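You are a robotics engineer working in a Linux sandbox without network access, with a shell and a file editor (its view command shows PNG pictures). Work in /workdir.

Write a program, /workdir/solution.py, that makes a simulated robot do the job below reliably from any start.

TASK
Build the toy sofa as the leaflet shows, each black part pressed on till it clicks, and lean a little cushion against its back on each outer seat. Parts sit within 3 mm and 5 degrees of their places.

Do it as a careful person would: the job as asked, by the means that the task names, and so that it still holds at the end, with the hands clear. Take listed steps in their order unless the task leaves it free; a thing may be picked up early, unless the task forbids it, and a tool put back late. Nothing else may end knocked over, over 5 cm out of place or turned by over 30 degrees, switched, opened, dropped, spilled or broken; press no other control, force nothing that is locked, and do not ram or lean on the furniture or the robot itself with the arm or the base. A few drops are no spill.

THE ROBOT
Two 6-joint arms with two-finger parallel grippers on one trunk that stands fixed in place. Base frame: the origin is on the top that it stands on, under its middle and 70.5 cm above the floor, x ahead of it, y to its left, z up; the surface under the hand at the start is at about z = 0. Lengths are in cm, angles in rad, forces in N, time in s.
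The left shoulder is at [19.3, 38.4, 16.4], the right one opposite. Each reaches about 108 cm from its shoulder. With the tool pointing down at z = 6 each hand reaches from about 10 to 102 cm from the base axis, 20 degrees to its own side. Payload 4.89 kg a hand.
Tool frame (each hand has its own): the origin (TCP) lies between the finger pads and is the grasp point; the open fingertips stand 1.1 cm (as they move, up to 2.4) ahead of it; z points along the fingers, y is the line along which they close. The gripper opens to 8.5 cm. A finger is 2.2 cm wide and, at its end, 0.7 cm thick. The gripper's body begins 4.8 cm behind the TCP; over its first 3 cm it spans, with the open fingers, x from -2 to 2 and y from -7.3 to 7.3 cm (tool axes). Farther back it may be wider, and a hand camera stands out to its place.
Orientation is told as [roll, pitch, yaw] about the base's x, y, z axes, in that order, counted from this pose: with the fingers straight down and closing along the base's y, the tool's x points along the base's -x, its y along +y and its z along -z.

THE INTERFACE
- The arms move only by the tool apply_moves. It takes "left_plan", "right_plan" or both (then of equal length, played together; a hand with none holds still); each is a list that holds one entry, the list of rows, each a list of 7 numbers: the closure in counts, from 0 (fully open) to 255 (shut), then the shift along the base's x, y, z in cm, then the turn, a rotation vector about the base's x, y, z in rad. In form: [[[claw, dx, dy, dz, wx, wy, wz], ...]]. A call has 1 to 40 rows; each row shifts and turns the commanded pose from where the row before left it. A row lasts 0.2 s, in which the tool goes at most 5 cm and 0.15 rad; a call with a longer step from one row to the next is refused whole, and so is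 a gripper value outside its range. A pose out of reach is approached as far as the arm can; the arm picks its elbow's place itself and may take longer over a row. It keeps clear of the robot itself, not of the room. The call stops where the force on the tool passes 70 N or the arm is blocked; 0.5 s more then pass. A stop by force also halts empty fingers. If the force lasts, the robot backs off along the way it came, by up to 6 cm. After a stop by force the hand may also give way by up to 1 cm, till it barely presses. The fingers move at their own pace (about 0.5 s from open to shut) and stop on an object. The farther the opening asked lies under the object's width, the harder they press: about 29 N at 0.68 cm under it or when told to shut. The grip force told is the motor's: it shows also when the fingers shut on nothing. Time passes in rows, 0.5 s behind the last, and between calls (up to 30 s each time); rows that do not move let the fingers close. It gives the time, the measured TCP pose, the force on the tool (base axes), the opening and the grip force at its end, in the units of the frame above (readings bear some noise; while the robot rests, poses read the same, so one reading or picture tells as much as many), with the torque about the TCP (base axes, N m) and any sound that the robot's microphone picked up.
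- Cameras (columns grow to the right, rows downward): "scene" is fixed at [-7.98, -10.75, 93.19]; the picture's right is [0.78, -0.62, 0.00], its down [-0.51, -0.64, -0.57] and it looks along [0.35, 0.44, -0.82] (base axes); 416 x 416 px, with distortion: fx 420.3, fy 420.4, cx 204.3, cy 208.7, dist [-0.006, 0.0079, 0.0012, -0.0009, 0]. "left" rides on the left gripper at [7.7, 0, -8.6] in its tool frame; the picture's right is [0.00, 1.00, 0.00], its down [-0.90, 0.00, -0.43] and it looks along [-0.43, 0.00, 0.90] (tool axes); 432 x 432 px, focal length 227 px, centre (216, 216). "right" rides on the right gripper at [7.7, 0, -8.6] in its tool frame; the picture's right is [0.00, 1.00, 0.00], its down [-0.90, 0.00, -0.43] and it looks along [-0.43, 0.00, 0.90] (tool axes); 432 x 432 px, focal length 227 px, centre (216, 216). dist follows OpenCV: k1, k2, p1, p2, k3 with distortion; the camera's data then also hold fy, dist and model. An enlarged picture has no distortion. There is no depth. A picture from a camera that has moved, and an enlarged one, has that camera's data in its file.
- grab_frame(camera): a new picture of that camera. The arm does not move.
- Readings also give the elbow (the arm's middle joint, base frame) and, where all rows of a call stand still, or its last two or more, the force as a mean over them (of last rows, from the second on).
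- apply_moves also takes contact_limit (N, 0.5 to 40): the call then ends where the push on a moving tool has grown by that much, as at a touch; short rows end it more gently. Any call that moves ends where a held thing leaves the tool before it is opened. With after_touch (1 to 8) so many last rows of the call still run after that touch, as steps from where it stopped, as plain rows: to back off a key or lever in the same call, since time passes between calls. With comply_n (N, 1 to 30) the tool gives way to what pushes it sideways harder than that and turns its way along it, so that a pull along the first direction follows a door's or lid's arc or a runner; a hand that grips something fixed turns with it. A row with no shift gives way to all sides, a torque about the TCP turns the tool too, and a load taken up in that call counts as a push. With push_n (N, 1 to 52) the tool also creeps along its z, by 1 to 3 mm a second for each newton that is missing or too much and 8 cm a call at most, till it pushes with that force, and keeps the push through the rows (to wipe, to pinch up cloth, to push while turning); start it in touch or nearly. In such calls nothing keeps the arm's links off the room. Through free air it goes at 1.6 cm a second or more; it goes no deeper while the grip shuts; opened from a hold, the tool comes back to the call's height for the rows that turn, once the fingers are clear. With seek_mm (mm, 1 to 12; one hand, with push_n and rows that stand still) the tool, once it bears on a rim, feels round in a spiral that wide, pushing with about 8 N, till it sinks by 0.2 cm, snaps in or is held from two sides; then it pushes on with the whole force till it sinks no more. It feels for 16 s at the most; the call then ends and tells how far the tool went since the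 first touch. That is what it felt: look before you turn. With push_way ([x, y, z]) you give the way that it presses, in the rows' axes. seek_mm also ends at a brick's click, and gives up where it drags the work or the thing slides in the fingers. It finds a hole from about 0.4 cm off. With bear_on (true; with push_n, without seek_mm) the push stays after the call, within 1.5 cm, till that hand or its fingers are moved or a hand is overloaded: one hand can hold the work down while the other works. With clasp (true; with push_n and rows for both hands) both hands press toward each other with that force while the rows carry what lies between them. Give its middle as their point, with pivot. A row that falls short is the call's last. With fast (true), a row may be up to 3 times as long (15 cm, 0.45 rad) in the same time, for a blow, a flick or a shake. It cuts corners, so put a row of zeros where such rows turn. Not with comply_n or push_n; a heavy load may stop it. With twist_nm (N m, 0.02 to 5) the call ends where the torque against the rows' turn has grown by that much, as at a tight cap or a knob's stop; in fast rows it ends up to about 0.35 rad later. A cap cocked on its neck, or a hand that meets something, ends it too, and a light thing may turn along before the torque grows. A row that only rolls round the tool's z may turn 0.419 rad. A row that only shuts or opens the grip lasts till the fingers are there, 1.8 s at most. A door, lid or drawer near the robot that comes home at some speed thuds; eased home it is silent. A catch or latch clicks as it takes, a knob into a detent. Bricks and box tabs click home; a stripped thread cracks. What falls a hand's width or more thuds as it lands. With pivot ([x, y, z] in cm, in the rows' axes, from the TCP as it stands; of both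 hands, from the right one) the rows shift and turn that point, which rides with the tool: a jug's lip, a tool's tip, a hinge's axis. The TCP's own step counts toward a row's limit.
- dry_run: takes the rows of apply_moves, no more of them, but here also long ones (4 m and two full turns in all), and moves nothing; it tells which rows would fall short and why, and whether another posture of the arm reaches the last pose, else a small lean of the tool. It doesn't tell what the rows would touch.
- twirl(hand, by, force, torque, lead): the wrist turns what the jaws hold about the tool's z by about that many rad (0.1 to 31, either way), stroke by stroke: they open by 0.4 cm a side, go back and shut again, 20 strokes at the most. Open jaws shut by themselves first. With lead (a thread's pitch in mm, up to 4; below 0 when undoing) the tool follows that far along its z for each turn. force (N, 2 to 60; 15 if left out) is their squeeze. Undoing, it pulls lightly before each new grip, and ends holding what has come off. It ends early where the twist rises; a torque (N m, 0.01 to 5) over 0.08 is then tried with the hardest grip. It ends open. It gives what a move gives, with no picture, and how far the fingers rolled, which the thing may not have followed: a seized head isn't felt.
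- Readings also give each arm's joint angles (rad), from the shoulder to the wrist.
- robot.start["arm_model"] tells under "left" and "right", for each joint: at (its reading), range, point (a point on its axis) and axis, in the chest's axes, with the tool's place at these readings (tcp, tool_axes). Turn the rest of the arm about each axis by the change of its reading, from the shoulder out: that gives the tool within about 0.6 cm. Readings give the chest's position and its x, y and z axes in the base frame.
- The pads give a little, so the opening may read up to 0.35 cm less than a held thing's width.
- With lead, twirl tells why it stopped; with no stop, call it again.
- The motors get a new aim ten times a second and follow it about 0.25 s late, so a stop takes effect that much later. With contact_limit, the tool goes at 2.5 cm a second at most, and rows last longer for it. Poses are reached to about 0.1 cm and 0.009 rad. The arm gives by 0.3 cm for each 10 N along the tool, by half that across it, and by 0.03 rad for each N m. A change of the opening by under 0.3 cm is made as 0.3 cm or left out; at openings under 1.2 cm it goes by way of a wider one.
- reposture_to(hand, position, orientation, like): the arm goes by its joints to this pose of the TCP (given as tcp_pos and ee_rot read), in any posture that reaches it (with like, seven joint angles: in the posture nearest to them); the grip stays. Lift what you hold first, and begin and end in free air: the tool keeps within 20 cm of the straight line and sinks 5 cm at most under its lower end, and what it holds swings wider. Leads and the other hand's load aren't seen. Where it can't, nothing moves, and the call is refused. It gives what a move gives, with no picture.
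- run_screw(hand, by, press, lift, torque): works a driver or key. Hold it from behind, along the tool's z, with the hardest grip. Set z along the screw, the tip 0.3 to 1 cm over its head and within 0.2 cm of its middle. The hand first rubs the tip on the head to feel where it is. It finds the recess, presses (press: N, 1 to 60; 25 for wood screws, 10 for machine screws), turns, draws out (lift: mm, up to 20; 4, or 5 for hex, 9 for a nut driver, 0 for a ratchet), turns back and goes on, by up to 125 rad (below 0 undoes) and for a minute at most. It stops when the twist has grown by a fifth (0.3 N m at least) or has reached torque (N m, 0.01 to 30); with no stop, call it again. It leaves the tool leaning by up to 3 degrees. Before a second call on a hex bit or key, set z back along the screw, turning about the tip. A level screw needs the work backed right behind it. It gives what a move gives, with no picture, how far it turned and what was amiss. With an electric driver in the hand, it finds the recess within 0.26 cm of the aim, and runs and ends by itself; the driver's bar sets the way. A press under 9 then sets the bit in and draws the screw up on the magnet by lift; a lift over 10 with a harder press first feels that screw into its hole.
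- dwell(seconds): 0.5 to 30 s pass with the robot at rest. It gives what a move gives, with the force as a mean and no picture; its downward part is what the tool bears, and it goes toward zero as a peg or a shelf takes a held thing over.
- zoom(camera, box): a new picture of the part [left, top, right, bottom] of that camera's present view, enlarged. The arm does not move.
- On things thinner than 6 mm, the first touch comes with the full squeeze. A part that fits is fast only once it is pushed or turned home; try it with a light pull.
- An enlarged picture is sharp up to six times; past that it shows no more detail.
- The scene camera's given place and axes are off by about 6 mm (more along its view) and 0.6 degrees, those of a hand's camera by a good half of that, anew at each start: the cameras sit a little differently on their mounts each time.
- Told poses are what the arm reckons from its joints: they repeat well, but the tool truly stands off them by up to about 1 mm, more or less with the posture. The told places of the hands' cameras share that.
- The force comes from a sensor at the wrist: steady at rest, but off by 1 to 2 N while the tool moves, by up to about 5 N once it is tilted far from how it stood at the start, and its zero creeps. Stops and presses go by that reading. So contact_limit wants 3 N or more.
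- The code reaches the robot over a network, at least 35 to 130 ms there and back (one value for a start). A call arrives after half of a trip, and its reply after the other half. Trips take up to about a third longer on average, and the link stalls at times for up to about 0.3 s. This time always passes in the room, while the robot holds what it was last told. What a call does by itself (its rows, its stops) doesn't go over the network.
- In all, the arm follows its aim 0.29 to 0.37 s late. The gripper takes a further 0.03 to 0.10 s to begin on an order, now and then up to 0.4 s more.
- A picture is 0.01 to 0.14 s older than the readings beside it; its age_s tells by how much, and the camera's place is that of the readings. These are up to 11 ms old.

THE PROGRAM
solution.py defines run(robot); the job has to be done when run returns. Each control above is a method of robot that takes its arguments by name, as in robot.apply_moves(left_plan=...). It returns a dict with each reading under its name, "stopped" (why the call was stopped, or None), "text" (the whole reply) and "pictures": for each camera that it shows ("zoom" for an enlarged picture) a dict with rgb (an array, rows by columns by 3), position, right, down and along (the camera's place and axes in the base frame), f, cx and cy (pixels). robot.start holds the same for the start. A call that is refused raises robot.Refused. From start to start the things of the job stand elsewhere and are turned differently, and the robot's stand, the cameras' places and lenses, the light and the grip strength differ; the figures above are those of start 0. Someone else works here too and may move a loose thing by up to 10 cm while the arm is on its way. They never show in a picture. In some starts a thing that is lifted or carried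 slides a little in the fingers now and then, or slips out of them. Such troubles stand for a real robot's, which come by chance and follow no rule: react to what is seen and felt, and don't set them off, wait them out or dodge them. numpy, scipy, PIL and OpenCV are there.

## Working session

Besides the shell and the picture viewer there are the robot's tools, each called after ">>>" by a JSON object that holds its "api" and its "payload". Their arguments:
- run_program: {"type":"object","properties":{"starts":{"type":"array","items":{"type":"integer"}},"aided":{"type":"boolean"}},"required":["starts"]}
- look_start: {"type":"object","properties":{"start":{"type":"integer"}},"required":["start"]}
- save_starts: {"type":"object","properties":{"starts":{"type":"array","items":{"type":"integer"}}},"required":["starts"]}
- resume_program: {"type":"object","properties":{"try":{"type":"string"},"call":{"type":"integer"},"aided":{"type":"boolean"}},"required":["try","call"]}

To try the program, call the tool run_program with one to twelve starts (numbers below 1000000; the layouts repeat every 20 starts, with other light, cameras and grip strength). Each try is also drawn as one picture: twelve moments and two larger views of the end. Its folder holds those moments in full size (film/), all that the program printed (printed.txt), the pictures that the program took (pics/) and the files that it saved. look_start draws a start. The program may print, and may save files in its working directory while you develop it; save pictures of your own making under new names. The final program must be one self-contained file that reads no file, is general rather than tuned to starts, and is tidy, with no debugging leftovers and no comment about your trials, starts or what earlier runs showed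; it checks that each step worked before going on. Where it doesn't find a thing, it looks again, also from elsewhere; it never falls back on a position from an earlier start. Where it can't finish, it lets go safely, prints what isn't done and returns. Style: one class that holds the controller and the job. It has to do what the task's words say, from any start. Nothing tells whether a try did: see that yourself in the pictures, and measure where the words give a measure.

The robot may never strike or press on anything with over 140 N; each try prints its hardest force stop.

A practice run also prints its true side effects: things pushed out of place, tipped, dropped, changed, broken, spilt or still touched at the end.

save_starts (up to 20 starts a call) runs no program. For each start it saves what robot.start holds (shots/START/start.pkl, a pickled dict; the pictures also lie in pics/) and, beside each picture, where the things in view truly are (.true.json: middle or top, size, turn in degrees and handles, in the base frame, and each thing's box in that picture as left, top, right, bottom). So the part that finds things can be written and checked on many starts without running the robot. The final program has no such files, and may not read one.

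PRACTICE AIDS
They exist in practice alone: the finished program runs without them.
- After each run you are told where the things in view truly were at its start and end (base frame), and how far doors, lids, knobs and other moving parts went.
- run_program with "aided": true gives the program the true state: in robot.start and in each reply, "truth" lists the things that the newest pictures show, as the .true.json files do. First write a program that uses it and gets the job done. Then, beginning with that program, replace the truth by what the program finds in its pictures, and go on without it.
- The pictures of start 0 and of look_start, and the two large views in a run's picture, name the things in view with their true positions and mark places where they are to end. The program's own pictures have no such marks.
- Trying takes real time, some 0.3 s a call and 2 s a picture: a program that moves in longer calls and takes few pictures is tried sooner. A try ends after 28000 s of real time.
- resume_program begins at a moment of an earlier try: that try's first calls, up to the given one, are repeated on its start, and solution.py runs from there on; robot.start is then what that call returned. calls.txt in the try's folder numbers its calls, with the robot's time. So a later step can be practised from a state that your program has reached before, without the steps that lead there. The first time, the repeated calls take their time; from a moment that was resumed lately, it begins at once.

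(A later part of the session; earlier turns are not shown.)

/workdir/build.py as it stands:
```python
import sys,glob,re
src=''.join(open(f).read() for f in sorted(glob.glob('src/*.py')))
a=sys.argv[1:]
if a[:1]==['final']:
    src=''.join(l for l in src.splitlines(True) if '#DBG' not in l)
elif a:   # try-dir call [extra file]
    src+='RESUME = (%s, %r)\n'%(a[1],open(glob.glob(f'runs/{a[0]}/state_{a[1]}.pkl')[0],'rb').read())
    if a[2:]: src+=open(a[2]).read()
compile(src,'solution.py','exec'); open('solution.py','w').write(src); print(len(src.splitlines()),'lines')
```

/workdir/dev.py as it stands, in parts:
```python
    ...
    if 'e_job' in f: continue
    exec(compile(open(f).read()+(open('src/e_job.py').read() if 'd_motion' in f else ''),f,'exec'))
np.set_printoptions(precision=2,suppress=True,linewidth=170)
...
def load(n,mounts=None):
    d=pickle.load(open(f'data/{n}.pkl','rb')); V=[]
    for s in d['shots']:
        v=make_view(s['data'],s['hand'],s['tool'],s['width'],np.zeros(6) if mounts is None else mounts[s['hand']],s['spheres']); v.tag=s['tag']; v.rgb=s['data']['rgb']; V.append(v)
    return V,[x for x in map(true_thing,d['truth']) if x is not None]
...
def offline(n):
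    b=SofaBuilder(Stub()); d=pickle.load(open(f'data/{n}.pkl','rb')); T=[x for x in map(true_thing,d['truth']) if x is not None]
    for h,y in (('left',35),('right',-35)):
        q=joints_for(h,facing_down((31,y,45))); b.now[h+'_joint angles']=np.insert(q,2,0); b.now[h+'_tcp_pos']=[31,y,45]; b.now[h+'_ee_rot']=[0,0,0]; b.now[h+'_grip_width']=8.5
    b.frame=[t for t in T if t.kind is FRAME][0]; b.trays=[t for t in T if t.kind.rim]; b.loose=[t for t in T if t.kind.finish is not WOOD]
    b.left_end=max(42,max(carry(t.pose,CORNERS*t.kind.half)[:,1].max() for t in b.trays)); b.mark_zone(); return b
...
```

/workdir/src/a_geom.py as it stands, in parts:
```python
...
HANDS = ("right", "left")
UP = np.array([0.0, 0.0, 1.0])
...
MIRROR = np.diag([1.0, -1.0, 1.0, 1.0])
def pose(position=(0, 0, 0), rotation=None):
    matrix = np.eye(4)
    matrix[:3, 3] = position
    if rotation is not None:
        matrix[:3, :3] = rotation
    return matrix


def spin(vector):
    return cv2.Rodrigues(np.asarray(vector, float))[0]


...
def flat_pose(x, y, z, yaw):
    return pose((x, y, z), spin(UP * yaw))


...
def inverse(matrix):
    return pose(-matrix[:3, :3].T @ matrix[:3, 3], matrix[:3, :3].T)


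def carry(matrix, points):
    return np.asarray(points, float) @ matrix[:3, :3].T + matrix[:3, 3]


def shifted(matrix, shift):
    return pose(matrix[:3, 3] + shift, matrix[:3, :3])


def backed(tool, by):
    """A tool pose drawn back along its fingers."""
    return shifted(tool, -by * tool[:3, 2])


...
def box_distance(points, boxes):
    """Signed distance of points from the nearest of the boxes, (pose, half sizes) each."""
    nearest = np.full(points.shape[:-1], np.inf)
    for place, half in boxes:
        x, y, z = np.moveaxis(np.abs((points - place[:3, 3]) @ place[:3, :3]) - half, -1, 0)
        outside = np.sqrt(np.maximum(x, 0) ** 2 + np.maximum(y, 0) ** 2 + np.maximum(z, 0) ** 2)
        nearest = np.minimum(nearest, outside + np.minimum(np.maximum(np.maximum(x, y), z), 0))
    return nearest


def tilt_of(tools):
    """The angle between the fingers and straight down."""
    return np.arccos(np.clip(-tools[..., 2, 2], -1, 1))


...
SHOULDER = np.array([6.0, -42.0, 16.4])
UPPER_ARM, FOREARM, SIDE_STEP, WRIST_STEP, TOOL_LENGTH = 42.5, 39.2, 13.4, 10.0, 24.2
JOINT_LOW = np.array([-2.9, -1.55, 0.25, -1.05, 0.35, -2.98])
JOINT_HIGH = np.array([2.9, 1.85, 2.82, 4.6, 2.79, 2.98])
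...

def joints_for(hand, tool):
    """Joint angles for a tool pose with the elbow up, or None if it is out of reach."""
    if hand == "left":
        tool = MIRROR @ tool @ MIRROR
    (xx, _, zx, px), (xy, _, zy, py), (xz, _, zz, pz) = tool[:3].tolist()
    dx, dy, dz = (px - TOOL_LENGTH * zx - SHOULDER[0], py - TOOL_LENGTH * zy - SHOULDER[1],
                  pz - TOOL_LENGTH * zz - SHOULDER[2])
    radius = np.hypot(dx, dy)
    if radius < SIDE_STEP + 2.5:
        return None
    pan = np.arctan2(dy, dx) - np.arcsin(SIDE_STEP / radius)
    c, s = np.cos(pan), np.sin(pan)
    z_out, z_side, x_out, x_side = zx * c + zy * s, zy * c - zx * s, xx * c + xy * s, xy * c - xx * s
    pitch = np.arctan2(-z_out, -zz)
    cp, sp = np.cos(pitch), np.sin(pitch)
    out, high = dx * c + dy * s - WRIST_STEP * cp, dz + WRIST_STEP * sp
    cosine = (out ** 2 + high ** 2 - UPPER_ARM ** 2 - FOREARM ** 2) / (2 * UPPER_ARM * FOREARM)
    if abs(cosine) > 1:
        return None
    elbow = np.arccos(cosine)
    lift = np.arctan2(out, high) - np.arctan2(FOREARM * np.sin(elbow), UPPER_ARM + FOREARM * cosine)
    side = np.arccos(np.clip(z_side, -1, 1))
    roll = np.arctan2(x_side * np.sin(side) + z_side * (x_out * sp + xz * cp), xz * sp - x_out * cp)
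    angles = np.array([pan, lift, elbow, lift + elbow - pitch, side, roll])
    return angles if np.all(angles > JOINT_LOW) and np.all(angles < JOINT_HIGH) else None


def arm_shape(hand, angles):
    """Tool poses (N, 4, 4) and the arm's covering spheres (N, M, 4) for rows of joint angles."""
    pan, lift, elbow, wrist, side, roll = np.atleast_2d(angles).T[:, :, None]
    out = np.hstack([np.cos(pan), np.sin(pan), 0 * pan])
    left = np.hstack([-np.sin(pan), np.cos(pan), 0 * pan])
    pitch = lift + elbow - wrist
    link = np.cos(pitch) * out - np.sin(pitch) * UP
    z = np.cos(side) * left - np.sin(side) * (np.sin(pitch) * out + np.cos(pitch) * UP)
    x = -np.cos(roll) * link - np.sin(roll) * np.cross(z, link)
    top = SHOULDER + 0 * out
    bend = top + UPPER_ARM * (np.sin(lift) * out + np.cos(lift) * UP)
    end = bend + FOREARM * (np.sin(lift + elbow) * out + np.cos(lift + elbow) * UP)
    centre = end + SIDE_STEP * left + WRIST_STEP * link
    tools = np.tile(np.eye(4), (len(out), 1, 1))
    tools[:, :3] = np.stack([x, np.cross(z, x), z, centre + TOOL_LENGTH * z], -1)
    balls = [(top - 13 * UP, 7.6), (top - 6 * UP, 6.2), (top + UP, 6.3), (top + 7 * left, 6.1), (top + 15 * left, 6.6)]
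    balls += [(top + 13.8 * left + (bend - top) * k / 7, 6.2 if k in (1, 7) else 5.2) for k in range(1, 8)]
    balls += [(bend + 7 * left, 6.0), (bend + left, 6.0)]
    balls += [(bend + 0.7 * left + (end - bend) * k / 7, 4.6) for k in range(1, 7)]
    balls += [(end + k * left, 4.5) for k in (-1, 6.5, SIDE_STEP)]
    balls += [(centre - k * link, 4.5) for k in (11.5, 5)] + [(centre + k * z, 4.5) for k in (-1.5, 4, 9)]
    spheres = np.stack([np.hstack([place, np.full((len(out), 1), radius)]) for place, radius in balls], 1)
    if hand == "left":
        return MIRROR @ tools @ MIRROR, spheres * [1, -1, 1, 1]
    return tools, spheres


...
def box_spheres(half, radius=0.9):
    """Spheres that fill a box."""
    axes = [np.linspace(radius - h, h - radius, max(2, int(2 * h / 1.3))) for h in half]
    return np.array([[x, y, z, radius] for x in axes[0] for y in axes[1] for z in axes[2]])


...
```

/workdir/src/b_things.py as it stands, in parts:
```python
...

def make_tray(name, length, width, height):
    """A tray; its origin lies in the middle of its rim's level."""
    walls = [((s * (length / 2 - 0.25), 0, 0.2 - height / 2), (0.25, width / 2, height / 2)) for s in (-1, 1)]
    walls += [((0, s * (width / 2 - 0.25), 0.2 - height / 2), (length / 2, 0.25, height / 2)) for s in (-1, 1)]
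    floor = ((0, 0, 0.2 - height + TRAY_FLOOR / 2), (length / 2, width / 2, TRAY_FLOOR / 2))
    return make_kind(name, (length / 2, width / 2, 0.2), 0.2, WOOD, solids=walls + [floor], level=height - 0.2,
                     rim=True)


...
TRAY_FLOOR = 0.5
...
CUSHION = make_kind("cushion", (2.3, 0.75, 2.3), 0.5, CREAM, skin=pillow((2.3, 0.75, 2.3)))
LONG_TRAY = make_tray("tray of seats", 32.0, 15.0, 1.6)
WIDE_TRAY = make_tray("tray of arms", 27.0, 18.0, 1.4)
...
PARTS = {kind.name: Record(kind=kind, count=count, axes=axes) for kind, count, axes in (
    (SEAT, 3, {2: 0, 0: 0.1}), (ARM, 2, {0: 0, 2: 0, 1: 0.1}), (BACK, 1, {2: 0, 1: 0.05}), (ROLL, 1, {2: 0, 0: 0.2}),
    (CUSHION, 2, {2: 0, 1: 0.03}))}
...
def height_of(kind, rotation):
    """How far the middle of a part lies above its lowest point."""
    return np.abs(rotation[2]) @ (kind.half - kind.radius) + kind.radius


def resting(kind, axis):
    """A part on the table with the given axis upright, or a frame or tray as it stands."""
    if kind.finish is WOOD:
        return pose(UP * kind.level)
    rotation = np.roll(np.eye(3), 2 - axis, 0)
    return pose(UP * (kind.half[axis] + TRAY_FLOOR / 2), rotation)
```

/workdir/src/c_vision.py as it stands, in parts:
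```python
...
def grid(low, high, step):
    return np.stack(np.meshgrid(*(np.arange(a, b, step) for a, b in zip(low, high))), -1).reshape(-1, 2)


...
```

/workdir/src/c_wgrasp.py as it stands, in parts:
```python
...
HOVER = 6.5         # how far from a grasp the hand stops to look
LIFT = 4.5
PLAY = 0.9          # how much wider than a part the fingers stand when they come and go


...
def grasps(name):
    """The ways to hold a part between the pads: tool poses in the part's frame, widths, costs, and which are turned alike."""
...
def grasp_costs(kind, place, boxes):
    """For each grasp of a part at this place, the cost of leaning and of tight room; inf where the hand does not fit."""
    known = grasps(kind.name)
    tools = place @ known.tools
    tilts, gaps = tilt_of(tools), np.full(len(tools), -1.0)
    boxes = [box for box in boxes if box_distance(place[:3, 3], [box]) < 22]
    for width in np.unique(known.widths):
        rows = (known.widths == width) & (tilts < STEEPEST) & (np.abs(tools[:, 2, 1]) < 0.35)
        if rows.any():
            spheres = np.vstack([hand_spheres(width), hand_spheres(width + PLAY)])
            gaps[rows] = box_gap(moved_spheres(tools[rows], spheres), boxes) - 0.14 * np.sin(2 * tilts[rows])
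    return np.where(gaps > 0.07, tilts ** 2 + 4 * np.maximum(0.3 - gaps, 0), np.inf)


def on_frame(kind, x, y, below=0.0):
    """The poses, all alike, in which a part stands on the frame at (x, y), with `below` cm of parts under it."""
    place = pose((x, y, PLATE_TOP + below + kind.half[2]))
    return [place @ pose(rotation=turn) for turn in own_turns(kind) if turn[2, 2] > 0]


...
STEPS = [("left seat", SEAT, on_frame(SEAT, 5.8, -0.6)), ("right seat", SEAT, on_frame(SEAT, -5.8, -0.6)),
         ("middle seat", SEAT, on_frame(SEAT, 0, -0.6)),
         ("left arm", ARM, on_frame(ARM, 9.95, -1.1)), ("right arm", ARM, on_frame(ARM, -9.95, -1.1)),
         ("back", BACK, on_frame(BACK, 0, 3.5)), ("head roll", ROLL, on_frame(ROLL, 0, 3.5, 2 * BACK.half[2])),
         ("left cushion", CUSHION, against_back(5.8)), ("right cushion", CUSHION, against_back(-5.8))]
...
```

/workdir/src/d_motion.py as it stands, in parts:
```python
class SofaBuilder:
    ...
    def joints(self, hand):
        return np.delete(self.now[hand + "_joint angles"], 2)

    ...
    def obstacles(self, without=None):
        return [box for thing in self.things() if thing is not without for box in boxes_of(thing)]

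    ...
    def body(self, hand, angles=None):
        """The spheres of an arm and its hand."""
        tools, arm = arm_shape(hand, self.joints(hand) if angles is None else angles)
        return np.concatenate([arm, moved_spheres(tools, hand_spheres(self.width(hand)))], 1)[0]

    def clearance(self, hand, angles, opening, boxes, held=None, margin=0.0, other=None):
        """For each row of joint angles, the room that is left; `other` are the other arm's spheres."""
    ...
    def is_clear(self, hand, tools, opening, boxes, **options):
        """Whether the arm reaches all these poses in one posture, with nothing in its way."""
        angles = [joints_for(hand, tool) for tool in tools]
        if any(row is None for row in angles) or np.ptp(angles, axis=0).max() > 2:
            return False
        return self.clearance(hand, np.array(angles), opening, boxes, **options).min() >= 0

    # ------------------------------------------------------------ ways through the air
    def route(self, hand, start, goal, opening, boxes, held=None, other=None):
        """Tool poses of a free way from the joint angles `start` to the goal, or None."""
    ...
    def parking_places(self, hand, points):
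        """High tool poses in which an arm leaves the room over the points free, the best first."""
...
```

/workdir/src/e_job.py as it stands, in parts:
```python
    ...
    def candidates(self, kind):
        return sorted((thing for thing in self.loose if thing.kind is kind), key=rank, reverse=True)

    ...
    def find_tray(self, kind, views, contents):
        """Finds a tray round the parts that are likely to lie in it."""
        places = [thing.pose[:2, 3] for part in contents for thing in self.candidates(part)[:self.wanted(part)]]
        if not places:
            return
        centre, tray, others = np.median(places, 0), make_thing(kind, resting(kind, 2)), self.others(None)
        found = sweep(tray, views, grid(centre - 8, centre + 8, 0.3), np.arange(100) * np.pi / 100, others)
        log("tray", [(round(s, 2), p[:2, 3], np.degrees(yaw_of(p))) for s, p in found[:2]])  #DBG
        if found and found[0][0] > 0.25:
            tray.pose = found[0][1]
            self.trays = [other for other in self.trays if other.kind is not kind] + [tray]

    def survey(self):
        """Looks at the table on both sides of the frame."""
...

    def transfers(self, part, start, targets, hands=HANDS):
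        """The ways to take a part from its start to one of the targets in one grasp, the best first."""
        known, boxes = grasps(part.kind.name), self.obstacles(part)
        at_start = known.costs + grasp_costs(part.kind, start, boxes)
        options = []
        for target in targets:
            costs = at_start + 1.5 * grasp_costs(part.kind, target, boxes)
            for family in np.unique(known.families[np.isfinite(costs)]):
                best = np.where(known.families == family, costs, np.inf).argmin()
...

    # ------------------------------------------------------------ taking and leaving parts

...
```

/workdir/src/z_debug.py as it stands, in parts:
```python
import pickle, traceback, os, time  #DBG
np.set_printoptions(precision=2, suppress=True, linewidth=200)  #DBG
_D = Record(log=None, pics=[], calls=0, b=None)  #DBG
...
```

View /workdir/v/a.png

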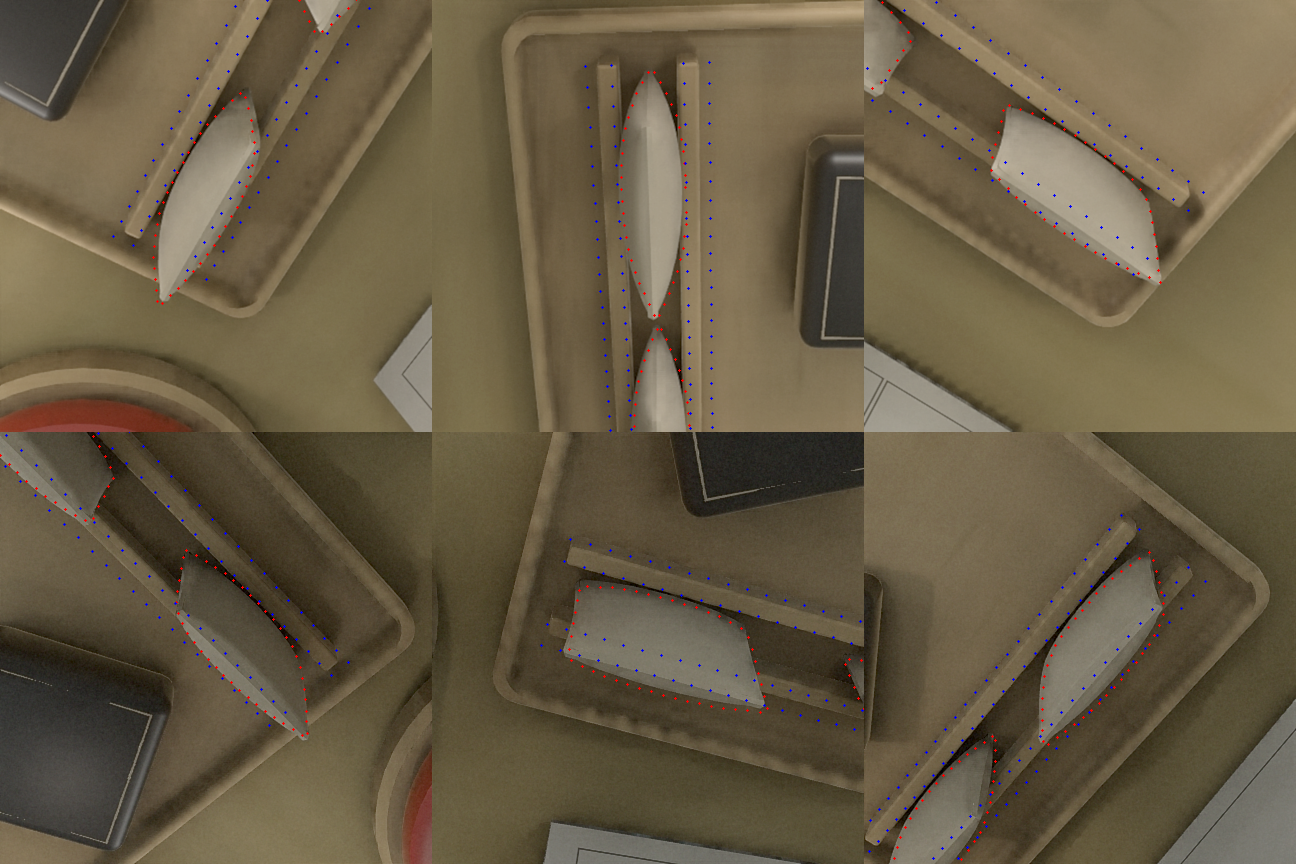

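```bash
cd /workdir; python3 - <<'E'
s=open('src/a_geom.py').read()
a=s.index('def joints_for(hand, tool):'); b=s.index('def arm_shape(')
s=s[:a]+'''def all_joints(hand, tools):
    """Joint angles (N, 6) for tool poses with the elbow up; NaN where they are out of reach."""
    tools = np.reshape(tools, (-1, 4, 4))
    if hand == "left":
        tools = MIRROR @ tools @ MIRROR
    (xx, xy, xz), (zx, zy, zz) = tools[:, :3, 0].T, tools[:, :3, 2].T
    dx, dy, dz = (tools[:, :3, 3] - TOOL_LENGTH * tools[:, :3, 2] - SHOULDER).T
    radius = np.hypot(dx, dy)
    pan = np.arctan2(dy, dx) - np.arcsin(SIDE_STEP / np.maximum(radius, SIDE_STEP))
    c, s = np.cos(pan), np.sin(pan)
    z_out, z_side, x_out, x_side = zx * c + zy * s, zy * c - zx * s, xx * c + xy * s, xy * c - xx * s
    pitch = np.arctan2(-z_out, -zz)
    cp, sp = np.cos(pitch), np.sin(pitch)
    out, high = dx * c + dy * s - WRIST_STEP * cp, dz + WRIST_STEP * sp
    cosine = np.clip((out ** 2 + high ** 2 - UPPER_ARM ** 2 - FOREARM ** 2) / (2 * UPPER_ARM * FOREARM), -1, 1)
    elbow = np.arccos(cosine)
    lift = np.arctan2(out, high) - np.arctan2(FOREARM * np.sin(elbow), UPPER_ARM + FOREARM * cosine)
    side = np.arccos(np.clip(z_side, -1, 1))
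    roll = np.arctan2(x_side * np.sin(side) + z_side * (x_out * sp + xz * cp), xz * sp - x_out * cp)
    angles = np.stack([pan, lift, elbow, lift + elbow - pitch, side, roll], 1)
    reached = (radius > SIDE_STEP + 2.5) & ((angles > JOINT_LOW) & (angles < JOINT_HIGH)).all(1)
    return np.where(reached[:, None], angles, np.nan)


def joints_for(hand, tool):
    angles = all_joints(hand, tool)[0]
    return None if np.isnan(angles[0]) else angles


'''+s[b:]
open('src/a_geom.py','w').write(s)

s=open('src/b_things.py').read()
s=s.replace('''def make_tray(name, length, width, height):
    """A tray; its origin lies in the middle of its rim's level."""
    walls = [((s * (length / 2 - 0.25), 0, 0.2 - height / 2), (0.25, width / 2, height / 2)) for s in (-1, 1)]
''','''def make_tray(name, length, width, height, rails=()):
    """A tray, with rails across it at the given x; its origin lies in the middle of its rim's level."""
    ends = (0.25 - length / 2, length / 2 - 0.25, *rails)
    walls = [((x, 0, 0.2 - height / 2), (0.25, width / 2, height / 2)) for x in ends]
''').replace('make_tray("tray of seats", 32.0, 15.0, 1.6)','make_tray("tray of seats", 32.0, 15.0, 1.6, rails=(11.4, 13.6))')
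open('src/b_things.py','w').write(s)

s=open('src/c_wgrasp.py').read()
s=s.replace('''def on_frame(''','''def cheapest_legs(table, goals):
    """The cheapest chain of legs from the first place to one of the `goals` next places, and its cost.

    The table holds the cost of having the part at each place in each hand by each grasp.
    """
    flat, is_goal = table.reshape(len(table), -1), np.isin(np.arange(len(table)), np.arange(goals) + 1)
    to_go = np.where(is_goal, 0, np.inf)
    for _ in range(3):
        onward = (flat[1:] + to_go[1:, None]).min(0)
        to_go = np.where(is_goal, 0, (flat + onward).min(1) + LEG_COST)
    legs, here = [], 0
    while 0 < to_go[here] < np.inf:
        way = (flat[here] + onward).argmin()
        there = 1 + (flat[1:, way] + to_go[1:]).argmin()
        legs.append((here, there, *divmod(way, table.shape[2])))
        here = there
    return legs, to_go[0]


def on_frame(''',1).replace('''LIFT = 4.5
''','''LIFT = 4.5
LEG_COST = 1.2      # of taking a part and leaving it once more
''')
open('src/c_wgrasp.py','w').write(s)

s=open('src/d_motion.py').read()
s=s.replace('''        angles = [joints_for(hand, tool) for tool in tools]
        if any(row is None for row in angles) or np.ptp(angles, axis=0).max() > 2:
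            return False
        return self.clearance(hand, np.array(angles), opening, boxes, **options).min() >= 0
''','''        angles = all_joints(hand, tools)
        return np.ptp(angles, axis=0).max() < 2 and self.clearance(hand, angles, opening, boxes, **options).min() >= 0
''')
open('src/d_motion.py','w').write(s)

s=open('src/e_job.py').read()
a=s.index('    def transfers(self'); b=s.index('    # ------------------------------------------------------------ taking and leaving')
s=s[:a]+'''    def grasp_table(self, part, places):
        """The cost of having a part at each of the places, in each hand, by each grasp."""
        known, boxes = grasps(part.kind.name), self.obstacles(part)
        table = np.full((len(places), len(HANDS), len(known.tools)), np.inf, np.float32)
        for row, place in zip(table, places):
            costs = known.costs / 2 + grasp_costs(part.kind, place, boxes)
            free = np.isfinite(costs)
            for cells, hand in zip(row, HANDS):
                angles = all_joints(hand, place @ known.tools[free])
                strain = np.maximum(np.abs(angles[:, [2, 4]] - (1.7, 1.57)) - 0.6, 0).sum(1)
                strain += 0.03 * np.abs(angles - self.joints(hand)).sum(1)
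                cells[free] = np.where(np.isnan(strain), np.inf, costs[free] + strain)
        return table

    def free_places(self, part):
        """Poses in which a part could be set down, upright or lying, where the trays have the most room."""
        boxes = [box for box in self.obstacles(part) if box[0][2, 3] + box[1][2] > TRAY_FLOOR + 0.2]
        spots = np.vstack([carry(tray.pose, np.c_[grid((-8, -3), (9, 4), 1.5), np.zeros(60)]) for tray in self.trays]
                          + [np.zeros((0, 3))]) * (1, 1, 0)
        room = np.minimum(box_distance(spots + 2 * UP, boxes), 7)
        rotations = [np.eye(3)]
        if part.pose[2, 2] < 0.7:
            rotations += [resting(part.kind, part.kind.half[:2].argmin())[:3, :3]]
            rotations += [spin((np.pi, 0, 0)) @ rotations[-1]]
        filling, places = box_spheres(part.kind.half), []
        for _ in range(3 if len(spots) else 0):
            spot = spots[room.argmax()]
            room = np.minimum(room, 0.7 * np.linalg.norm(spots - spot, axis=1))
            places += [flat_pose(*spot[:2], TRAY_FLOOR + height_of(part.kind, rotation), yaw) @ pose(rotation=rotation)
                       for rotation in rotations for yaw in np.arange(12) * np.pi / 6]
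        return [place for place in places if (box_distance(carry(place, filling[:, :3]), boxes) - filling[:, 3]).min() > 1]

    def plans(self, part, targets):
        """Ways to take a part to one of the targets, or to a place where it is taken anew; the best first."""
        known, boxes = grasps(part.kind.name), self.obstacles(part)
        places, stops = [part.pose] + targets, self.free_places(part)
        table = self.grasp_table(part, places)
        table[1:] *= 1.8

        @functools.cache
        def resting_arm(hand, stop):
            tools = self.parking_places(hand, [part.pose[:3, 3], stop])
            return self.body(hand, joints_for(hand, tools[0]) if tools else None)

        @functools.cache
        def has_room(place, side, grasp):
            tool = places[place] @ known.tools[grasp]
            tools = [tool, backed(tool, 1.5), backed(tool, 3.5), backed(tool, HOVER), shifted(tool, LIFT * UP)]
            other = resting_arm(HANDS[1 - side], tuple(places[place][:3, 3].round()))
            return self.is_clear(HANDS[side], tools, known.widths[grasp] + PLAY, boxes, other=other)

        for _ in range(400):
            legs, cost = cheapest_legs(table, len(targets))
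            if stops and cost > 2 * LEG_COST + 1.5:
                table, places, stops = np.vstack([table, self.grasp_table(part, stops)]), places + stops, []
                continue
            if not legs:
                return
            ends = [(place, side, grasp) for *both, side, grasp in legs for place in both]
            blocked = next((end for end in ends if not has_room(*end)), None)
            place, side, grasp = blocked or ends[1]
            table[place, side, known.families == known.families[grasp]] = np.inf
            if blocked:
                continue
            plan = Record(hand=HANDS[side], target=places[place], grasp=known.tools[grasp], width=known.widths[grasp])
            plan.cost = cost; plan.legs = len(legs)  #DBG
            take, leave = part.pose @ plan.grasp, plan.target @ plan.grasp
            way = self.route(plan.hand, joints_for(plan.hand, shifted(take, LIFT * UP)), shifted(leave, LIFT * UP),
                             plan.width, boxes, Record(part=part, in_tool=inverse(plan.grasp)),
                             resting_arm(HANDS[1 - side], tuple(plan.target[:3, 3].round())))
            if way is not None:
                plan.onward = [take, shifted(take, LIFT * UP)] + way + [leave]
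                yield plan

'''+s[b:]
s=s.replace('''            tray.pose = found[0][1]
''','''            tray.pose = found[0][1]
            if sum(carry(inverse(tray.pose), thing.pose[:3, 3])[0] for thing in self.candidates(CUSHION)[:2]) < 0:
                tray.pose = tray.pose @ flat_pose(0, 0, 0, np.pi)
''')
open('src/e_job.py','w').write(s)
E
cat > t8.py <<'E'
exec(open('dev.py').read())
for n in map(int,sys.argv[1:]):
    b=offline(n); out=[]; t0=time.time()
    for name,kind,seats in STEPS:
        part=b.candidates(kind)[0]; s=name[0]+kind.name[:2]+':'
        for leg in range(4):
            targets=[b.frame.pose@x for x in seats]; p=next(b.plans(part,targets),None)
            if p is None: s+='NONE'; seat=seats[0]; break
            s+='%s%.0f/%.0f(%.1f)'%(p.hand[0].upper(),np.degrees(tilt_of(part.pose@p.grasp)),np.degrees(tilt_of(p.target@p.grasp)),p.cost)
            k=[i for i,t in enumerate(targets) if t is p.target]
            if k: seat=seats[k[0]]; break
            part.pose=p.target
        b.loose=[t for t in b.loose if t is not part]; b.frame.riders.append((part,seat)); out.append(s)
    print(n,'%.0fs'%(time.time()-t0),*out,flush=True)
E
export OMP_NUM_THREADS=1 OPENBLAS_NUM_THREADS=1; timeout 200 python3 -m cProfile -s cumtime t8.py 0 | head -40; python3 -c "
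exec(open('dev.py').read())
print([(k,len(grasps(k).tools)) for k in PARTS])"
```

```text
0 41s lse:L0/0(3.4) rse:R0/0(2.5) mse:L0/0(2.6) lar:L0/0(6.8)L30/60(5.0) rar:R15/15(7.3)L45/45(5.2)L15/15(1.9) bba:L0/0(2.4) hhe:L0/0(2.7) lcu:L15/2(4.8) rcu:R15/15(6.0)R15/2(4.4)
         6677842 function calls (6662996 primitive calls) in 41.717 seconds

   Ordered by: cumulative time

   ncalls  tottime  percall  cumtime  percall filename:lineno(function)
    386/1    0.005    0.000   41.719   41.719 {built-in method builtins.exec}
        1    0.003    0.003   41.719   41.719 t8.py:1(<module>)
   264/92    0.000    0.000   41.239    0.448 {built-in method builtins.next}
       26    0.013    0.001   41.237    1.586 d_motion.py:496(plans)
       20    0.208    0.010   33.134    1.657 d_motion.py:464(grasp_table)
      603    0.597    0.001   32.367    0.054 c_wgrasp.py:39(grasp_costs)
    22077   30.734    0.001   31.801    0.001 a_geom.py:81(box_distance)
     2618    0.203    0.000   31.150    0.012 a_geom.py:206(box_gap)
      715    0.024    0.000    2.925    0.004 d_motion.py:89(clearance)
      326    0.002    0.000    2.328    0.007 d_motion.py:523(<genexpr>)
      232    0.008    0.000    2.326    0.010 d_motion.py:508(has_room)
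        5    1.056    0.211    1.986    0.397 c_wgrasp.py:13(grasps)
      656    0.006    0.000    1.905    0.003 d_motion.py:105(is_clear)
      177    1.128    0.006    1.639    0.009 c_wgrasp.py:53(cheapest_legs)
       14    0.009    0.001    1.585    0.113 d_motion.py:112(route)
       53    0.001    0.000    1.478    0.028 d_motion.py:503(resting_arm)
       53    0.006    0.000    1.445    0.027 d_motion.py:170(parking_places)
     2433    1.348    0.001    1.424    0.001 a_geom.py:200(moved_spheres)
   123938    1.400    0.000    1.400    0.000 {method 'reduce' of 'numpy.ufunc' objects}
       56    0.003    0.000    1.172    0.021 __init__.py:1(<module>)
   118999    0.305    0.000    1.123    0.000 numeric.py:1482(moveaxis)
     3284    0.412    0.000    0.994    0.000 a_geom.py:211(sphere_gap)
     1853    0.325    0.000    0.936    0.001 a_geom.py:149(arm_shape)
     3713    0.538    0.000    0.700    0.000 a_geom.py:120(all_joints)
    38448    0.163    0.000    0.694    0.000 _linalg.py:2623(norm)
   238002    0.450    0.000    0.686    0.000 numeric.py:1420(normalize_axis_tuple)
     9087    0.010    0.000    0.637    0.000 {method 'min' of 'numpy.ndarray' objects}
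     9087    0.005    0.000    0.628    0.000 _methods.py:45(_amin)
       13    0.005    0.000    0.540    0.042 d_motion.py:478(free_places)
    472/6    0.002    0.000    0.404    0.067 <frozen importlib._bootstrap>:1349(_find_and_load)
    471/6    0.002    0.000    0.404    0.067 <frozen importlib._bootstrap>:1304(_find_and_load_unlocked)
    450/7    0.001    0.000    0.403    0.058 <frozen importlib._bootstrap>:911(_load_unlocked)
    365/7    0.001    0.000    0.403    0.058 <frozen importlib._bootstrap_external>:1017(exec_module)
  1109/13    0.002    0.000    0.402    0.031 <frozen importlib._bootstrap>:480(_call_with_frames_removed)
[('seat', 9016), ('arm', 9248), ('back', 2172), ('head roll', 5080), ('cushion', 7560)]
```

```bash
cd /workdir; python3 - <<'E'
s=open('src/c_wgrasp.py').read()
s=s.replace('''    boxes = [box for box in boxes if box_distance(place[:3, 3], [box]) < 22]
''','''    boxes = [(at, half) for at, half in boxes
             if box_distance(place[:3, 3], [(at, half)]) < 5 + 2 * (at[2, 3] + np.abs(at[2, :3]) @ half)]
''')
open('src/c_wgrasp.py','w').write(s)
s=open('src/a_geom.py').read()
s=s.replace('''    nearest = np.full(points.shape[:-1], np.inf)
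    for place, half in boxes:
        x, y, z = np.moveaxis(np.abs((points - place[:3, 3]) @ place[:3, :3]) - half, -1, 0)
        outside = np.sqrt(np.maximum(x, 0) ** 2 + np.maximum(y, 0) ** 2 + np.maximum(z, 0) ** 2)
        nearest = np.minimum(nearest, outside + np.minimum(np.maximum(np.maximum(x, y), z), 0))
    return nearest
''','''    columns = np.ascontiguousarray(np.reshape(points, (-1, 3)).T)
    nearest = np.full(columns.shape[1], np.inf)
    for place, half in boxes:
        beyond = np.abs(place[:3, :3].T @ (columns - place[:3, 3:])) - half[:, None]
        nearest = np.minimum(nearest, np.sqrt((np.maximum(beyond, 0) ** 2).sum(0)) + np.minimum(beyond.max(0), 0))
    return nearest.reshape(points.shape[:-1])
''')
open('src/a_geom.py','w').write(s)
s=open('src/e_job.py').read()
s=s.replace("cost > 2 * LEG_COST + 1.5","cost > 2 * LEG_COST + 3")
open('src/e_job.py','w').write(s)
E
export OMP_NUM_THREADS=1 OPENBLAS_NUM_THREADS=1; (timeout 400 python3 t8.py 0 1 2 3 4 5 6 7 8 9 > v/o1.txt &  timeout 400 python3 t8.py 10 11 12 13 14 15 16 17 18 19 > v/o2.txt; wait); cat v/o1.txt v/o2.txt
```

```text
0 11s lse:L0/0(3.4) rse:R0/0(2.5) mse:L0/0(2.6) lar:L0/0(6.8)L30/60(5.0) rar:R15/15(7.3)L45/45(5.2)L15/15(1.9) bba:L0/0(2.4) hhe:L0/0(2.7) lcu:L15/2(4.8) rcu:R15/15(6.0)R15/2(4.4)
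1 6s lse:L0/0(2.4) rse:L0/0(2.3) mse:L0/0(2.0) lar:R15/15(6.8)R45/45(4.8) rar:R0/0(1.6) bba:R0/0(1.7) hhe:R0/0(1.9) lcu:L30/13(4.1) rcu:L0/0(5.7)R30/13(4.2)
2 8s lse:L0/0(2.5) rse:L0/0(2.3) mse:L0/0(1.9) lar:L15/15(8.2)L45/45(4.8) rar:L45/45(5.2) bba:R0/0(1.8) hhe:R0/0(2.0) lcu:L30/13(4.2) rcu:L0/0(5.6)L30/13(4.1)
3 8s lse:L0/0(2.4) rse:L0/0(2.3) mse:R30/30(3.5) lar:L30/60(5.9)L0/0(1.6) rar:L15/15(6.4)R45/45(4.2) bba:R0/0(1.7) hhe:R0/0(1.9) lcu:L30/13(4.1) rcu:L30/13(4.1)
4 3s lse:L0/0(2.3) rse:L0/0(2.3) mse:L0/0(2.0) lar:R0/0(6.5)R45/45(4.8) rar:R0/0(1.6) bba:R0/0(1.7) hhe:R0/0(1.9) lcu:L30/13(4.0) rcu:L30/13(4.0)
5 8s lse:L0/0(2.4) rse:L0/0(2.5) mse:L0/0(1.9) lar:R0/0(7.4)L45/45(4.2) rar:R0/0(6.1)R60/30(4.5) bba:R0/0(1.8) hhe:L0/0(2.4) lcu:L30/13(4.1) rcu:L0/0(5.5)R30/13(4.0)
6 6s lse:L0/0(2.4) rse:L0/0(2.4) mse:L0/0(1.9) lar:R15/15(1.9) rar:R15/15(6.6)R60/30(4.3) bba:R0/0(1.8) hhe:R0/0(2.0) lcu:L30/13(4.1) rcu:R0/0(5.5)L30/13(4.0)
7 3s lse:L0/0(3.3) rse:R0/0(3.0) mse:L0/0(2.8) lar:L0/0(1.9) rar:L15/15(7.6)L45/45(5.2) bba:L0/0(2.4) hhe:L15/15(2.5) lcu:L15/2(4.6) rcu:L30/13(5.1)
8 31s lse:L0/0(2.4) rse:L0/0(2.3) mse:L0/0(2.0) lar:R30/30(7.8)R60/30(4.5) rar:L15/15(9.3)R0/0(6.5)R60/30(4.6) bba:R0/0(1.7) hhe:R0/0(1.9) lcu:L30/13(4.1) rcu:R0/0(5.6)R30/13(4.0)
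9 5s lse:L0/0(3.4) rse:L0/0(2.3) mse:L0/0(1.9) lar:R15/15(7.5)R60/30(4.4) rar:R0/0(5.9)L45/45(4.3) bba:R0/0(1.8) hhe:L15/15(2.8) lcu:L30/13(4.0) rcu:L30/13(4.1)
10 5s lse:L0/0(2.4) rse:L0/0(2.3) mse:L0/0(2.0) lar:R0/0(6.3)R60/30(4.6) rar:L30/30(2.8) bba:R0/0(1.8) hhe:L15/15(2.8) lcu:R15/2(4.2) rcu:L30/13(4.1)
11 4s lse:L0/0(2.3) rse:L0/0(2.3) mse:L0/0(1.9) lar:R0/0(6.7)R60/30(4.6) rar:L45/45(5.2) bba:R0/0(1.9) hhe:R0/0(2.0) lcu:L30/13(4.1) rcu:L30/13(4.1)
12 4s lse:L0/0(2.6) rse:R0/0(2.3) mse:L0/0(2.3) lar:L0/0(6.3)R60/30(4.5) rar:L45/45(5.2) bba:L0/0(2.4) hhe:L0/0(2.6) lcu:R30/13(4.1) rcu:L0/0(5.5)R30/13(4.0)
13 5s lse:L0/0(2.4) rse:L0/0(2.3) mse:R0/0(1.9) lar:R0/0(6.4)R60/30(4.5) rar:R0/0(6.1)R60/30(4.5) bba:R0/0(1.8) hhe:R0/0(2.0) lcu:L30/13(4.0) rcu:L30/13(4.0)
14 4s lse:L0/0(3.2) rse:R0/0(3.0) mse:L0/0(2.6) lar:L15/15(1.9) rar:L15/15(7.5)L30/60(5.0) bba:L0/0(2.2) hhe:L0/0(2.4) lcu:L30/13(4.6) rcu:L15/2(5.0)
15 4s lse:L0/0(2.3) rse:L0/0(2.3) mse:L15/15(2.8) lar:R15/15(1.9) rar:L15/15(6.9)R60/30(4.6) bba:R0/0(1.8) hhe:L0/0(2.4) lcu:L30/13(4.1) rcu:L30/13(4.2)
16 5s lse:L0/0(2.4) rse:L0/0(2.3) mse:L0/0(1.9) lar:R0/0(6.1)R60/30(4.6) rar:R15/15(7.7)R60/30(4.6) bba:L0/0(2.1) hhe:R0/0(1.9) lcu:R30/13(4.2) rcu:L30/13(4.1)
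17 7s lse:L15/15(4.3) rse:R15/15(4.2) mse:R15/15(2.8) lar:L15/15(2.3) rar:L0/0(7.0)R45/45(5.9)R15/15(2.6) bba:L0/0(2.7) hhe:L0/0(2.8) lcu:R30/13(4.2) rcu:NONE
18 3s lse:L0/0(2.4) rse:L0/0(2.3) mse:L0/0(1.9) lar:R0/0(5.8)R60/30(4.2) rar:L60/30(4.5) bba:R0/0(1.8) hhe:R0/0(1.9) lcu:R30/13(4.1) rcu:L30/13(4.1)
19 6s lse:L30/30(3.4) rse:L0/0(2.3) mse:L0/0(2.0) lar:R0/0(6.4)R60/30(4.6) rar:L0/0(6.4)R60/30(4.5) bba:R0/0(1.7) hhe:L0/0(2.4) lcu:L30/13(4.0) rcu:L0/0(5.5)L30/13(4.0)
```

```bash
cd /workdir; python3 build.py; ls runs | tail -3
```

```text
1511 lines
007_start17
007_start18
007_start19
```

>>> {"api": "run_program", "payload": {"starts": [4]}}

```text
start 4: the program ran to its end; ended at 153 s after 78 calls; force stops 0; side effects: dsofa seat3 is still touched; picture: runs/008_start4/film.png
truly, at the start (base frame, cm): toy sofa frame middle [37.0, -1.6, 1.8], turned -151.0 degrees; toy cushion middle [47.1, -17.4, 2.8], turned -89.0 degrees; toy cushion middle [47.2, -24.8, 2.8], turned -89.0 degrees; toy sofa seat middle [23.1, -22.8, 1.5], turned -85.0 degrees; toy sofa seat middle [31.8, -19.9, 1.5], turned -88.0 degrees; toy sofa seat middle [40.5, -22.6, 1.5], turned -91.0 degrees; toy sofa arm middle [22.3, 29.5, 1.6], turned 178.0 degrees; toy sofa arm middle [26.7, 16.9, 2.8], turned -87.0 degrees; toy sofa back middle [33.2, 27.1, 4.2], turned -77.0 degrees; toy head roll middle [27.9, 24.1, 1.7], turned -5.0 degrees; yellow stacking ring middle [50.0, -37.5, 6.1], turned -90.0 degrees; grey plush raccoon middle [71.9, 27.6, 9.0]; green and orange spiky ball middle [57.9, 31.9, 5.9], turned 11.0 degrees; toy sofa leaflet middle [65.2, -7.8, 13.3], turned -90.0 degrees; orange stacking ring middle [50.0, -37.5, 4.3], turned -90.0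 degrees; teal fish ball middle [47.8, 33.4, 5.2], turned -90.0 degrees
truly, at the end (base frame, cm): toy sofa frame middle [37.0, -1.6, 1.8], turned -151.0 degrees; toy cushion middle [47.1, -17.4, 2.8], turned -89.0 degrees; toy cushion middle [47.2, -24.8, 2.8], turned -89.0 degrees; toy sofa seat middle [23.1, -22.8, 1.5], turned -85.0 degrees; toy sofa seat middle [31.8, -19.9, 1.5], turned -88.0 degrees; toy sofa seat middle [31.6, -3.8, 8.0], turned -61.0 degrees; toy sofa back middle [33.2, 27.1, 4.2], turned -77.0 degrees; tray of sofa seats middle [34.7, -21.2, 0.8], turned -89.0 degrees; tray of sofa arms middle [28.3, 26.0, 0.7], turned -77.0 degrees; toy sofa leaflet middle [65.2, -7.8, 13.3], turned -90.0 degrees; green stacking ring middle [36.5, -36.5, 0.9], turned -90.0 degrees; left birch drawer middle [8.1, -20.6, -11.4], slid to 0.0 (shut 0.0, open 30.4); shape sorter lid middle [46.3, -56.5, 8.9], turned to -0.0 degrees (shut 0.0, open 115.0); yellow stacking ring middle [50.0, -37.5, 6.1], turned -90.0 degrees; orange stacking ring middle [50.0, -37.5, 4.3], turned -90.0 degrees; red stacking ring middle [50.0, -37.5, 2.5], turned -90.0 degrees
truly, parts that move: left birch drawer slides from 0 (shut) to 304 (open) mm: 0 at the start, 0 to 0 on the way, 0 at the end; shape sorter lid turns from 0 (shut) to 115 (open) degrees: -0 at the start, -0 to -0 on the way, -0 at the end
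File "solution.py", line 1383, in bring
    self.check_hold(self.picture(hand, self.held_corners()))
    ~~~~~~~~~~~~~~~^^^^^^^^^^^^^^^^^^^^^^^^^^^^^^^^^^^^^^^^^
  File "solution.py", line 1334, in check_hold
    result = trials[trials[1].share > trials[0].share + 0.05]
             ~~~~~~^^^^^^^^^^^^^^^^^^^^^^^^^^^^^^^^^^^^^^^^^^
TypeError: list indices must be integers or slices, not numpy.bool
```

```bash
cd /workdir; cat runs/008_start4/log.txt | cut -c1-260; ls runs/008_start4
```

```text
[2 2s] no route left [30. 35. 38.]
[11 13s] frame search [(np.float64(0.97), array([36.6, -2.2])), (np.float64(0.97), array([36. , -2.2]))]
[11 13s] no route left [33.  42.  44.4]
[16 26s] place frame [np.float64(1.0), np.float64(0.69)] [np.float64(0.6), np.float64(0.84), np.float64(0.63), np.float64(0.68)]
[16 26s] calib right 0.849 [36.35 -1.62  1.6 ] -151.101 [-0.   -0.01  0.38] [-0.12  0.    0.  ]
[19 30s] calib right 0.874 [37.08 -1.56  1.6 ] -151.034 [-0.32  0.14  0.42] [ 0.04 -0.56 -0.09]
[22 34s] calib right 0.876 [37.08 -1.55  1.6 ] -151.015 [-0.33  0.13  0.44] [ 0.03 -0.55 -0.1 ]
[25 43s] calib right 0.881 [37.11 -1.52  1.6 ] -150.947 [-0.35  0.06  0.43] [-0.06 -0.53 -0.21]
[25 43s] calib shares [np.float64(0.8623853211009175), np.float64(0.8956521739130435), np.float64(0.8873873873873874), np.float64(0.9051724137931034)]
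[30 52s] place frame [np.float64(1.0), np.float64(0.7)] [np.float64(0.88), np.float64(0.63), np.float64(0.65), np.float64(0.51)]
[30 52s] calib left 0.878 [36.98 -1.86  1.6 ] -151.054 [ 0.01 -0.01 -0.06] [-0.1  -0.09  0.  ]
[33 56s] calib left 0.89 [36.99 -1.54  1.6 ] -151.096 [ 0.16  0.18 -0.11] [-0.25 -0.07 -0.03]
[36 66s] calib left 0.908 [36.92 -1.5   1.6 ] -150.797 [ 0.1   0.28 -0.12] [-0.05  0.16 -0.27]
[39 70s] calib left 0.904 [36.96 -1.51  1.6 ] -151.007 [ 0.06  0.21 -0.16] [-0.21  0.26 -0.12]
[39 70s] calib shares [np.float64(0.8783783783783784), np.float64(0.9357798165137615), np.float64(0.9234234234234234), np.float64(0.9310344827586207)]
[47 82s] stock [ 31.   -23.51] se2(40.6,-22.5,1.2)0.94 se2(31.8,-19.8,1.2)0.93 se2(23.1,-22.8,1.4)0.85 cu2(47.2,-17.3,2.6)0.87 cu2(47.3,-24.7,2.6)0.84
[55 94s] stock [22.   27.49] ar0(22.1,29.7,1.1)0.98 ar2(26.6,16.9,2.2)0.98 he2(27.8,24.1,1.3)0.97 se2(40.6,-22.5,1.2)0.94 se2(31.8,-19.8,1.2)0.93 ba2(33.1,27.2,3.4)0.79 se2(23.1,-22.8,1.4)0.85 cu2(47.2,-17.3,2.6)0.87 cu2(47.3,-24.7,2.6)0.84
[55 94s] tray [(np.float64(0.57), array([ 34.62, -21.2 ]), np.float64(0.0)), (np.float64(0.5), array([ 39.42, -21.2 ]), np.float64(1.7999999999999998))]
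[55 94s] tray [(np.float64(0.79), array([28.11, 26.06]), np.float64(102.6)), (np.float64(0.45), array([27.81, 27.26]), np.float64(102.6))]
[55 94s] ===== left seat
[63 129s] stock [ 40.56 -22.5 ] ar0(22.1,29.7,1.1)0.98 ar2(26.6,16.9,2.2)0.98 he2(27.8,24.1,1.3)0.97 se2(31.8,-19.8,1.2)0.93 ba2(33.1,27.2,3.4)0.79 se2(40.6,-22.5,1.4)0.87 se2(23.1,-22.8,1.4)0.85 cu2(47.2,-17.3,2.6)0.87 cu2(47.3,-24.7,2.6)0.84
[63 129s] inspected seat [ 40.57 -22.52   1.39] top [ 0. -0.  1.] x [0.02 1.   0.  ] proof 1.494 score 0.872
[67 140s] plan left cost 2.592 width 5.6 grasp [0.5  0.   1.46] [ 0.  0. -1.] tilts 0.0 0.0 to [31.6 -3.8  3.4]
[68 140s] hover 58 0.966 [-0.16 -0.03 -0.02] 0.286
[71 146s] gripped 5.6 37.9 [-0.4, 1.2, 0.8] [ 0. -0.  0.]
[75 151s] check frame 218 0.83 [-0.03  0.03  0.01] 0.033 [0.03 0.02 0.  ]
[78 153s] Traceback (most recent call last):
  File "solution.py", line 1503, in debug_run
    else: b.build()  #DBG
          ~~~~~~~^^
  File "solution.py", line 1462, in build
    self.do_step(kind, seats)
    ~~~~~~~~~~~~^^^^^^^^^^^^^
  File "solution.py", line 1447, in do_step
    return self.lean_on(seat) if kind is CUSHION else self.push_on(seat)
                                                      ~~~~~~~~~~~~^^^^^^
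  File "solution.py", line 1419, in push_on
    target = self.bring(seat)
  File "solution.py", line 1383, in bring
    self.check_hold(self.picture(hand, self.held_corners()))
    ~~~~~~~~~~~~~~~^^^^^^^^^^^^^^^^^^^^^^^^^^^^^^^^^^^^^^^^^
  File "solution.py", line 1334, in check_hold
    result = trials[trials[1].share > trials[0].share + 0.05]
             ~~~~~~^^^^^^^^^^^^^^^^^^^^^^^^^^^^^^^^^^^^^^^^^^
TypeError: list indices must be integers or slices, not numpy.bool

[78 153s] end; cpu 34.004 pics 20
calls.txt
film
film.png
log.txt
pics
pics.pkl
printed.txt
solution.py
state_55.pkl
```

```bash
cd /workdir; sed -i 's/result = trials\[trials\[1\].share > trials\[0\].share + 0.05\]/result = trials[1] if trials[1].share > trials[0].share + 0.05 else trials[0]/' src/e_job.py; sed -i 's/^np.set_printoptions(precision=2, suppress=True, linewidth=200)/np.set_printoptions(precision=2, suppress=True, linewidth=200, legacy="1.25")/' src/z_debug.py; python3 build.py; head -12 runs/008_start4/calls.txt | cut -c1-200; python3 -c "
import pickle
s=pickle.load(open('shots/4/start.pkl','rb')); print(s['left_tcp_pos'],s['right_tcp_pos'])"
```

```text
1511 lines
1 1.3 s apply_moves
2 2.5 s apply_moves
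3 2.8 s dry_run
4 6.8 s apply_moves
5 6.9 s grab_frame
6 7.1 s dry_run
7 9.8 s apply_moves
8 9.9 s grab_frame
9 10.1 s dry_run
10 12.7 s apply_moves
11 12.8 s grab_frame
12 20.7 s dry_run
[57.64, 27.61, 35.66] [59.67, -26.75, 32.05]
```

>>> {"api": "run_program", "payload": {"starts": [4]}}

```text
start 4: the program ran to its end; ended at 338 s after 185 calls; force stops 0; side effects: dsofa arm2 is still touched; picture: runs/009_start4/film.png
truly, at the start (base frame, cm): toy sofa frame middle [37.0, -1.6, 1.8], turned -151.0 degrees; toy cushion middle [47.1, -17.4, 2.8], turned -89.0 degrees; toy cushion middle [47.2, -24.8, 2.8], turned -89.0 degrees; toy sofa seat middle [23.1, -22.8, 1.5], turned -85.0 degrees; toy sofa seat middle [31.8, -19.9, 1.5], turned -88.0 degrees; toy sofa seat middle [40.5, -22.6, 1.5], turned -91.0 degrees; toy sofa arm middle [22.3, 29.5, 1.6], turned 178.0 degrees; toy sofa arm middle [26.7, 16.9, 2.8], turned -87.0 degrees; toy sofa back middle [33.2, 27.1, 4.2], turned -77.0 degrees; toy head roll middle [27.9, 24.1, 1.7], turned -5.0 degrees; yellow stacking ring middle [50.0, -37.5, 6.1], turned -90.0 degrees; grey plush raccoon middle [71.9, 27.6, 9.0]; green and orange spiky ball middle [57.9, 31.9, 5.9], turned 11.0 degrees; toy sofa leaflet middle [65.2, -7.8, 13.3], turned -90.0 degrees; orange stacking ring middle [50.0, -37.5, 4.3], turned -90.0 degrees; teal fish ball middle [47.8, 33.4, 5.2], turned -90.0 degrees
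truly, at the end (base frame, cm): toy sofa frame middle [37.0, -1.5, 1.8], turned -151.0 degrees; toy cushion middle [47.1, -17.4, 2.8], turned -89.0 degrees; toy cushion middle [47.2, -24.8, 2.8], turned -89.0 degrees; toy sofa seat middle [36.7, -0.9, 3.4], turned -61.0 degrees; toy sofa seat middle [41.8, 1.9, 3.4], turned -61.0 degrees; toy sofa seat middle [31.6, -3.7, 3.4], turned -60.0 degrees; toy sofa arm middle [23.8, 31.8, 1.6], turned -164.0 degrees; toy sofa arm middle [26.7, 16.8, 2.9], turned -87.0 degrees; toy sofa back middle [33.2, 27.1, 4.2], turned -78.0 degrees; toy head roll middle [27.9, 24.1, 1.7], turned -5.0 degrees; tray of sofa arms middle [28.3, 26.0, 0.7], turned -77.0 degrees; teal fish ball middle [47.8, 33.4, 5.2], turned -90.0 degrees; top grey drawer middle [7.4, 23.6, -13.8], slid to 0.0 (shut 0.0, open 29.6); clear scalloped dish middle [53.1, 35.8, 1.5], turned -90.0 degrees; pink and blue spiky ball middle [53.5, 41.9, 5.9], turned 13.0 degrees; green and orange spiky ball middle [57.9, 31.9, 5.9], turned 11.0 degrees
truly, parts that move: left birch drawer slides from 0 (shut) to 304 (open) mm: 0 at the start, 0 to 0 on the way, 0 at the end; shape sorter lid turns from 0 (shut) to 115 (open) degrees: -0 at the start, -0 to -0 on the way, -0 at the end; top grey drawer slides from 0 (shut) to 296 (open) mm: 0 at the start, 0 to 0 on the way, 0 at the end

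  File "solution.py", line 1462, in build
    self.do_step(kind, seats)
    ~~~~~~~~~~~~^^^^^^^^^^^^^
  File "solution.py", line 1444, in do_step
    plan = self.take(part, targets)
  File "solution.py", line 1313, in take
    raise RuntimeError(f"the fingers touched something before they were round the {part.kind.name}")
RuntimeError: the fingers touched something before they were round the arm
```

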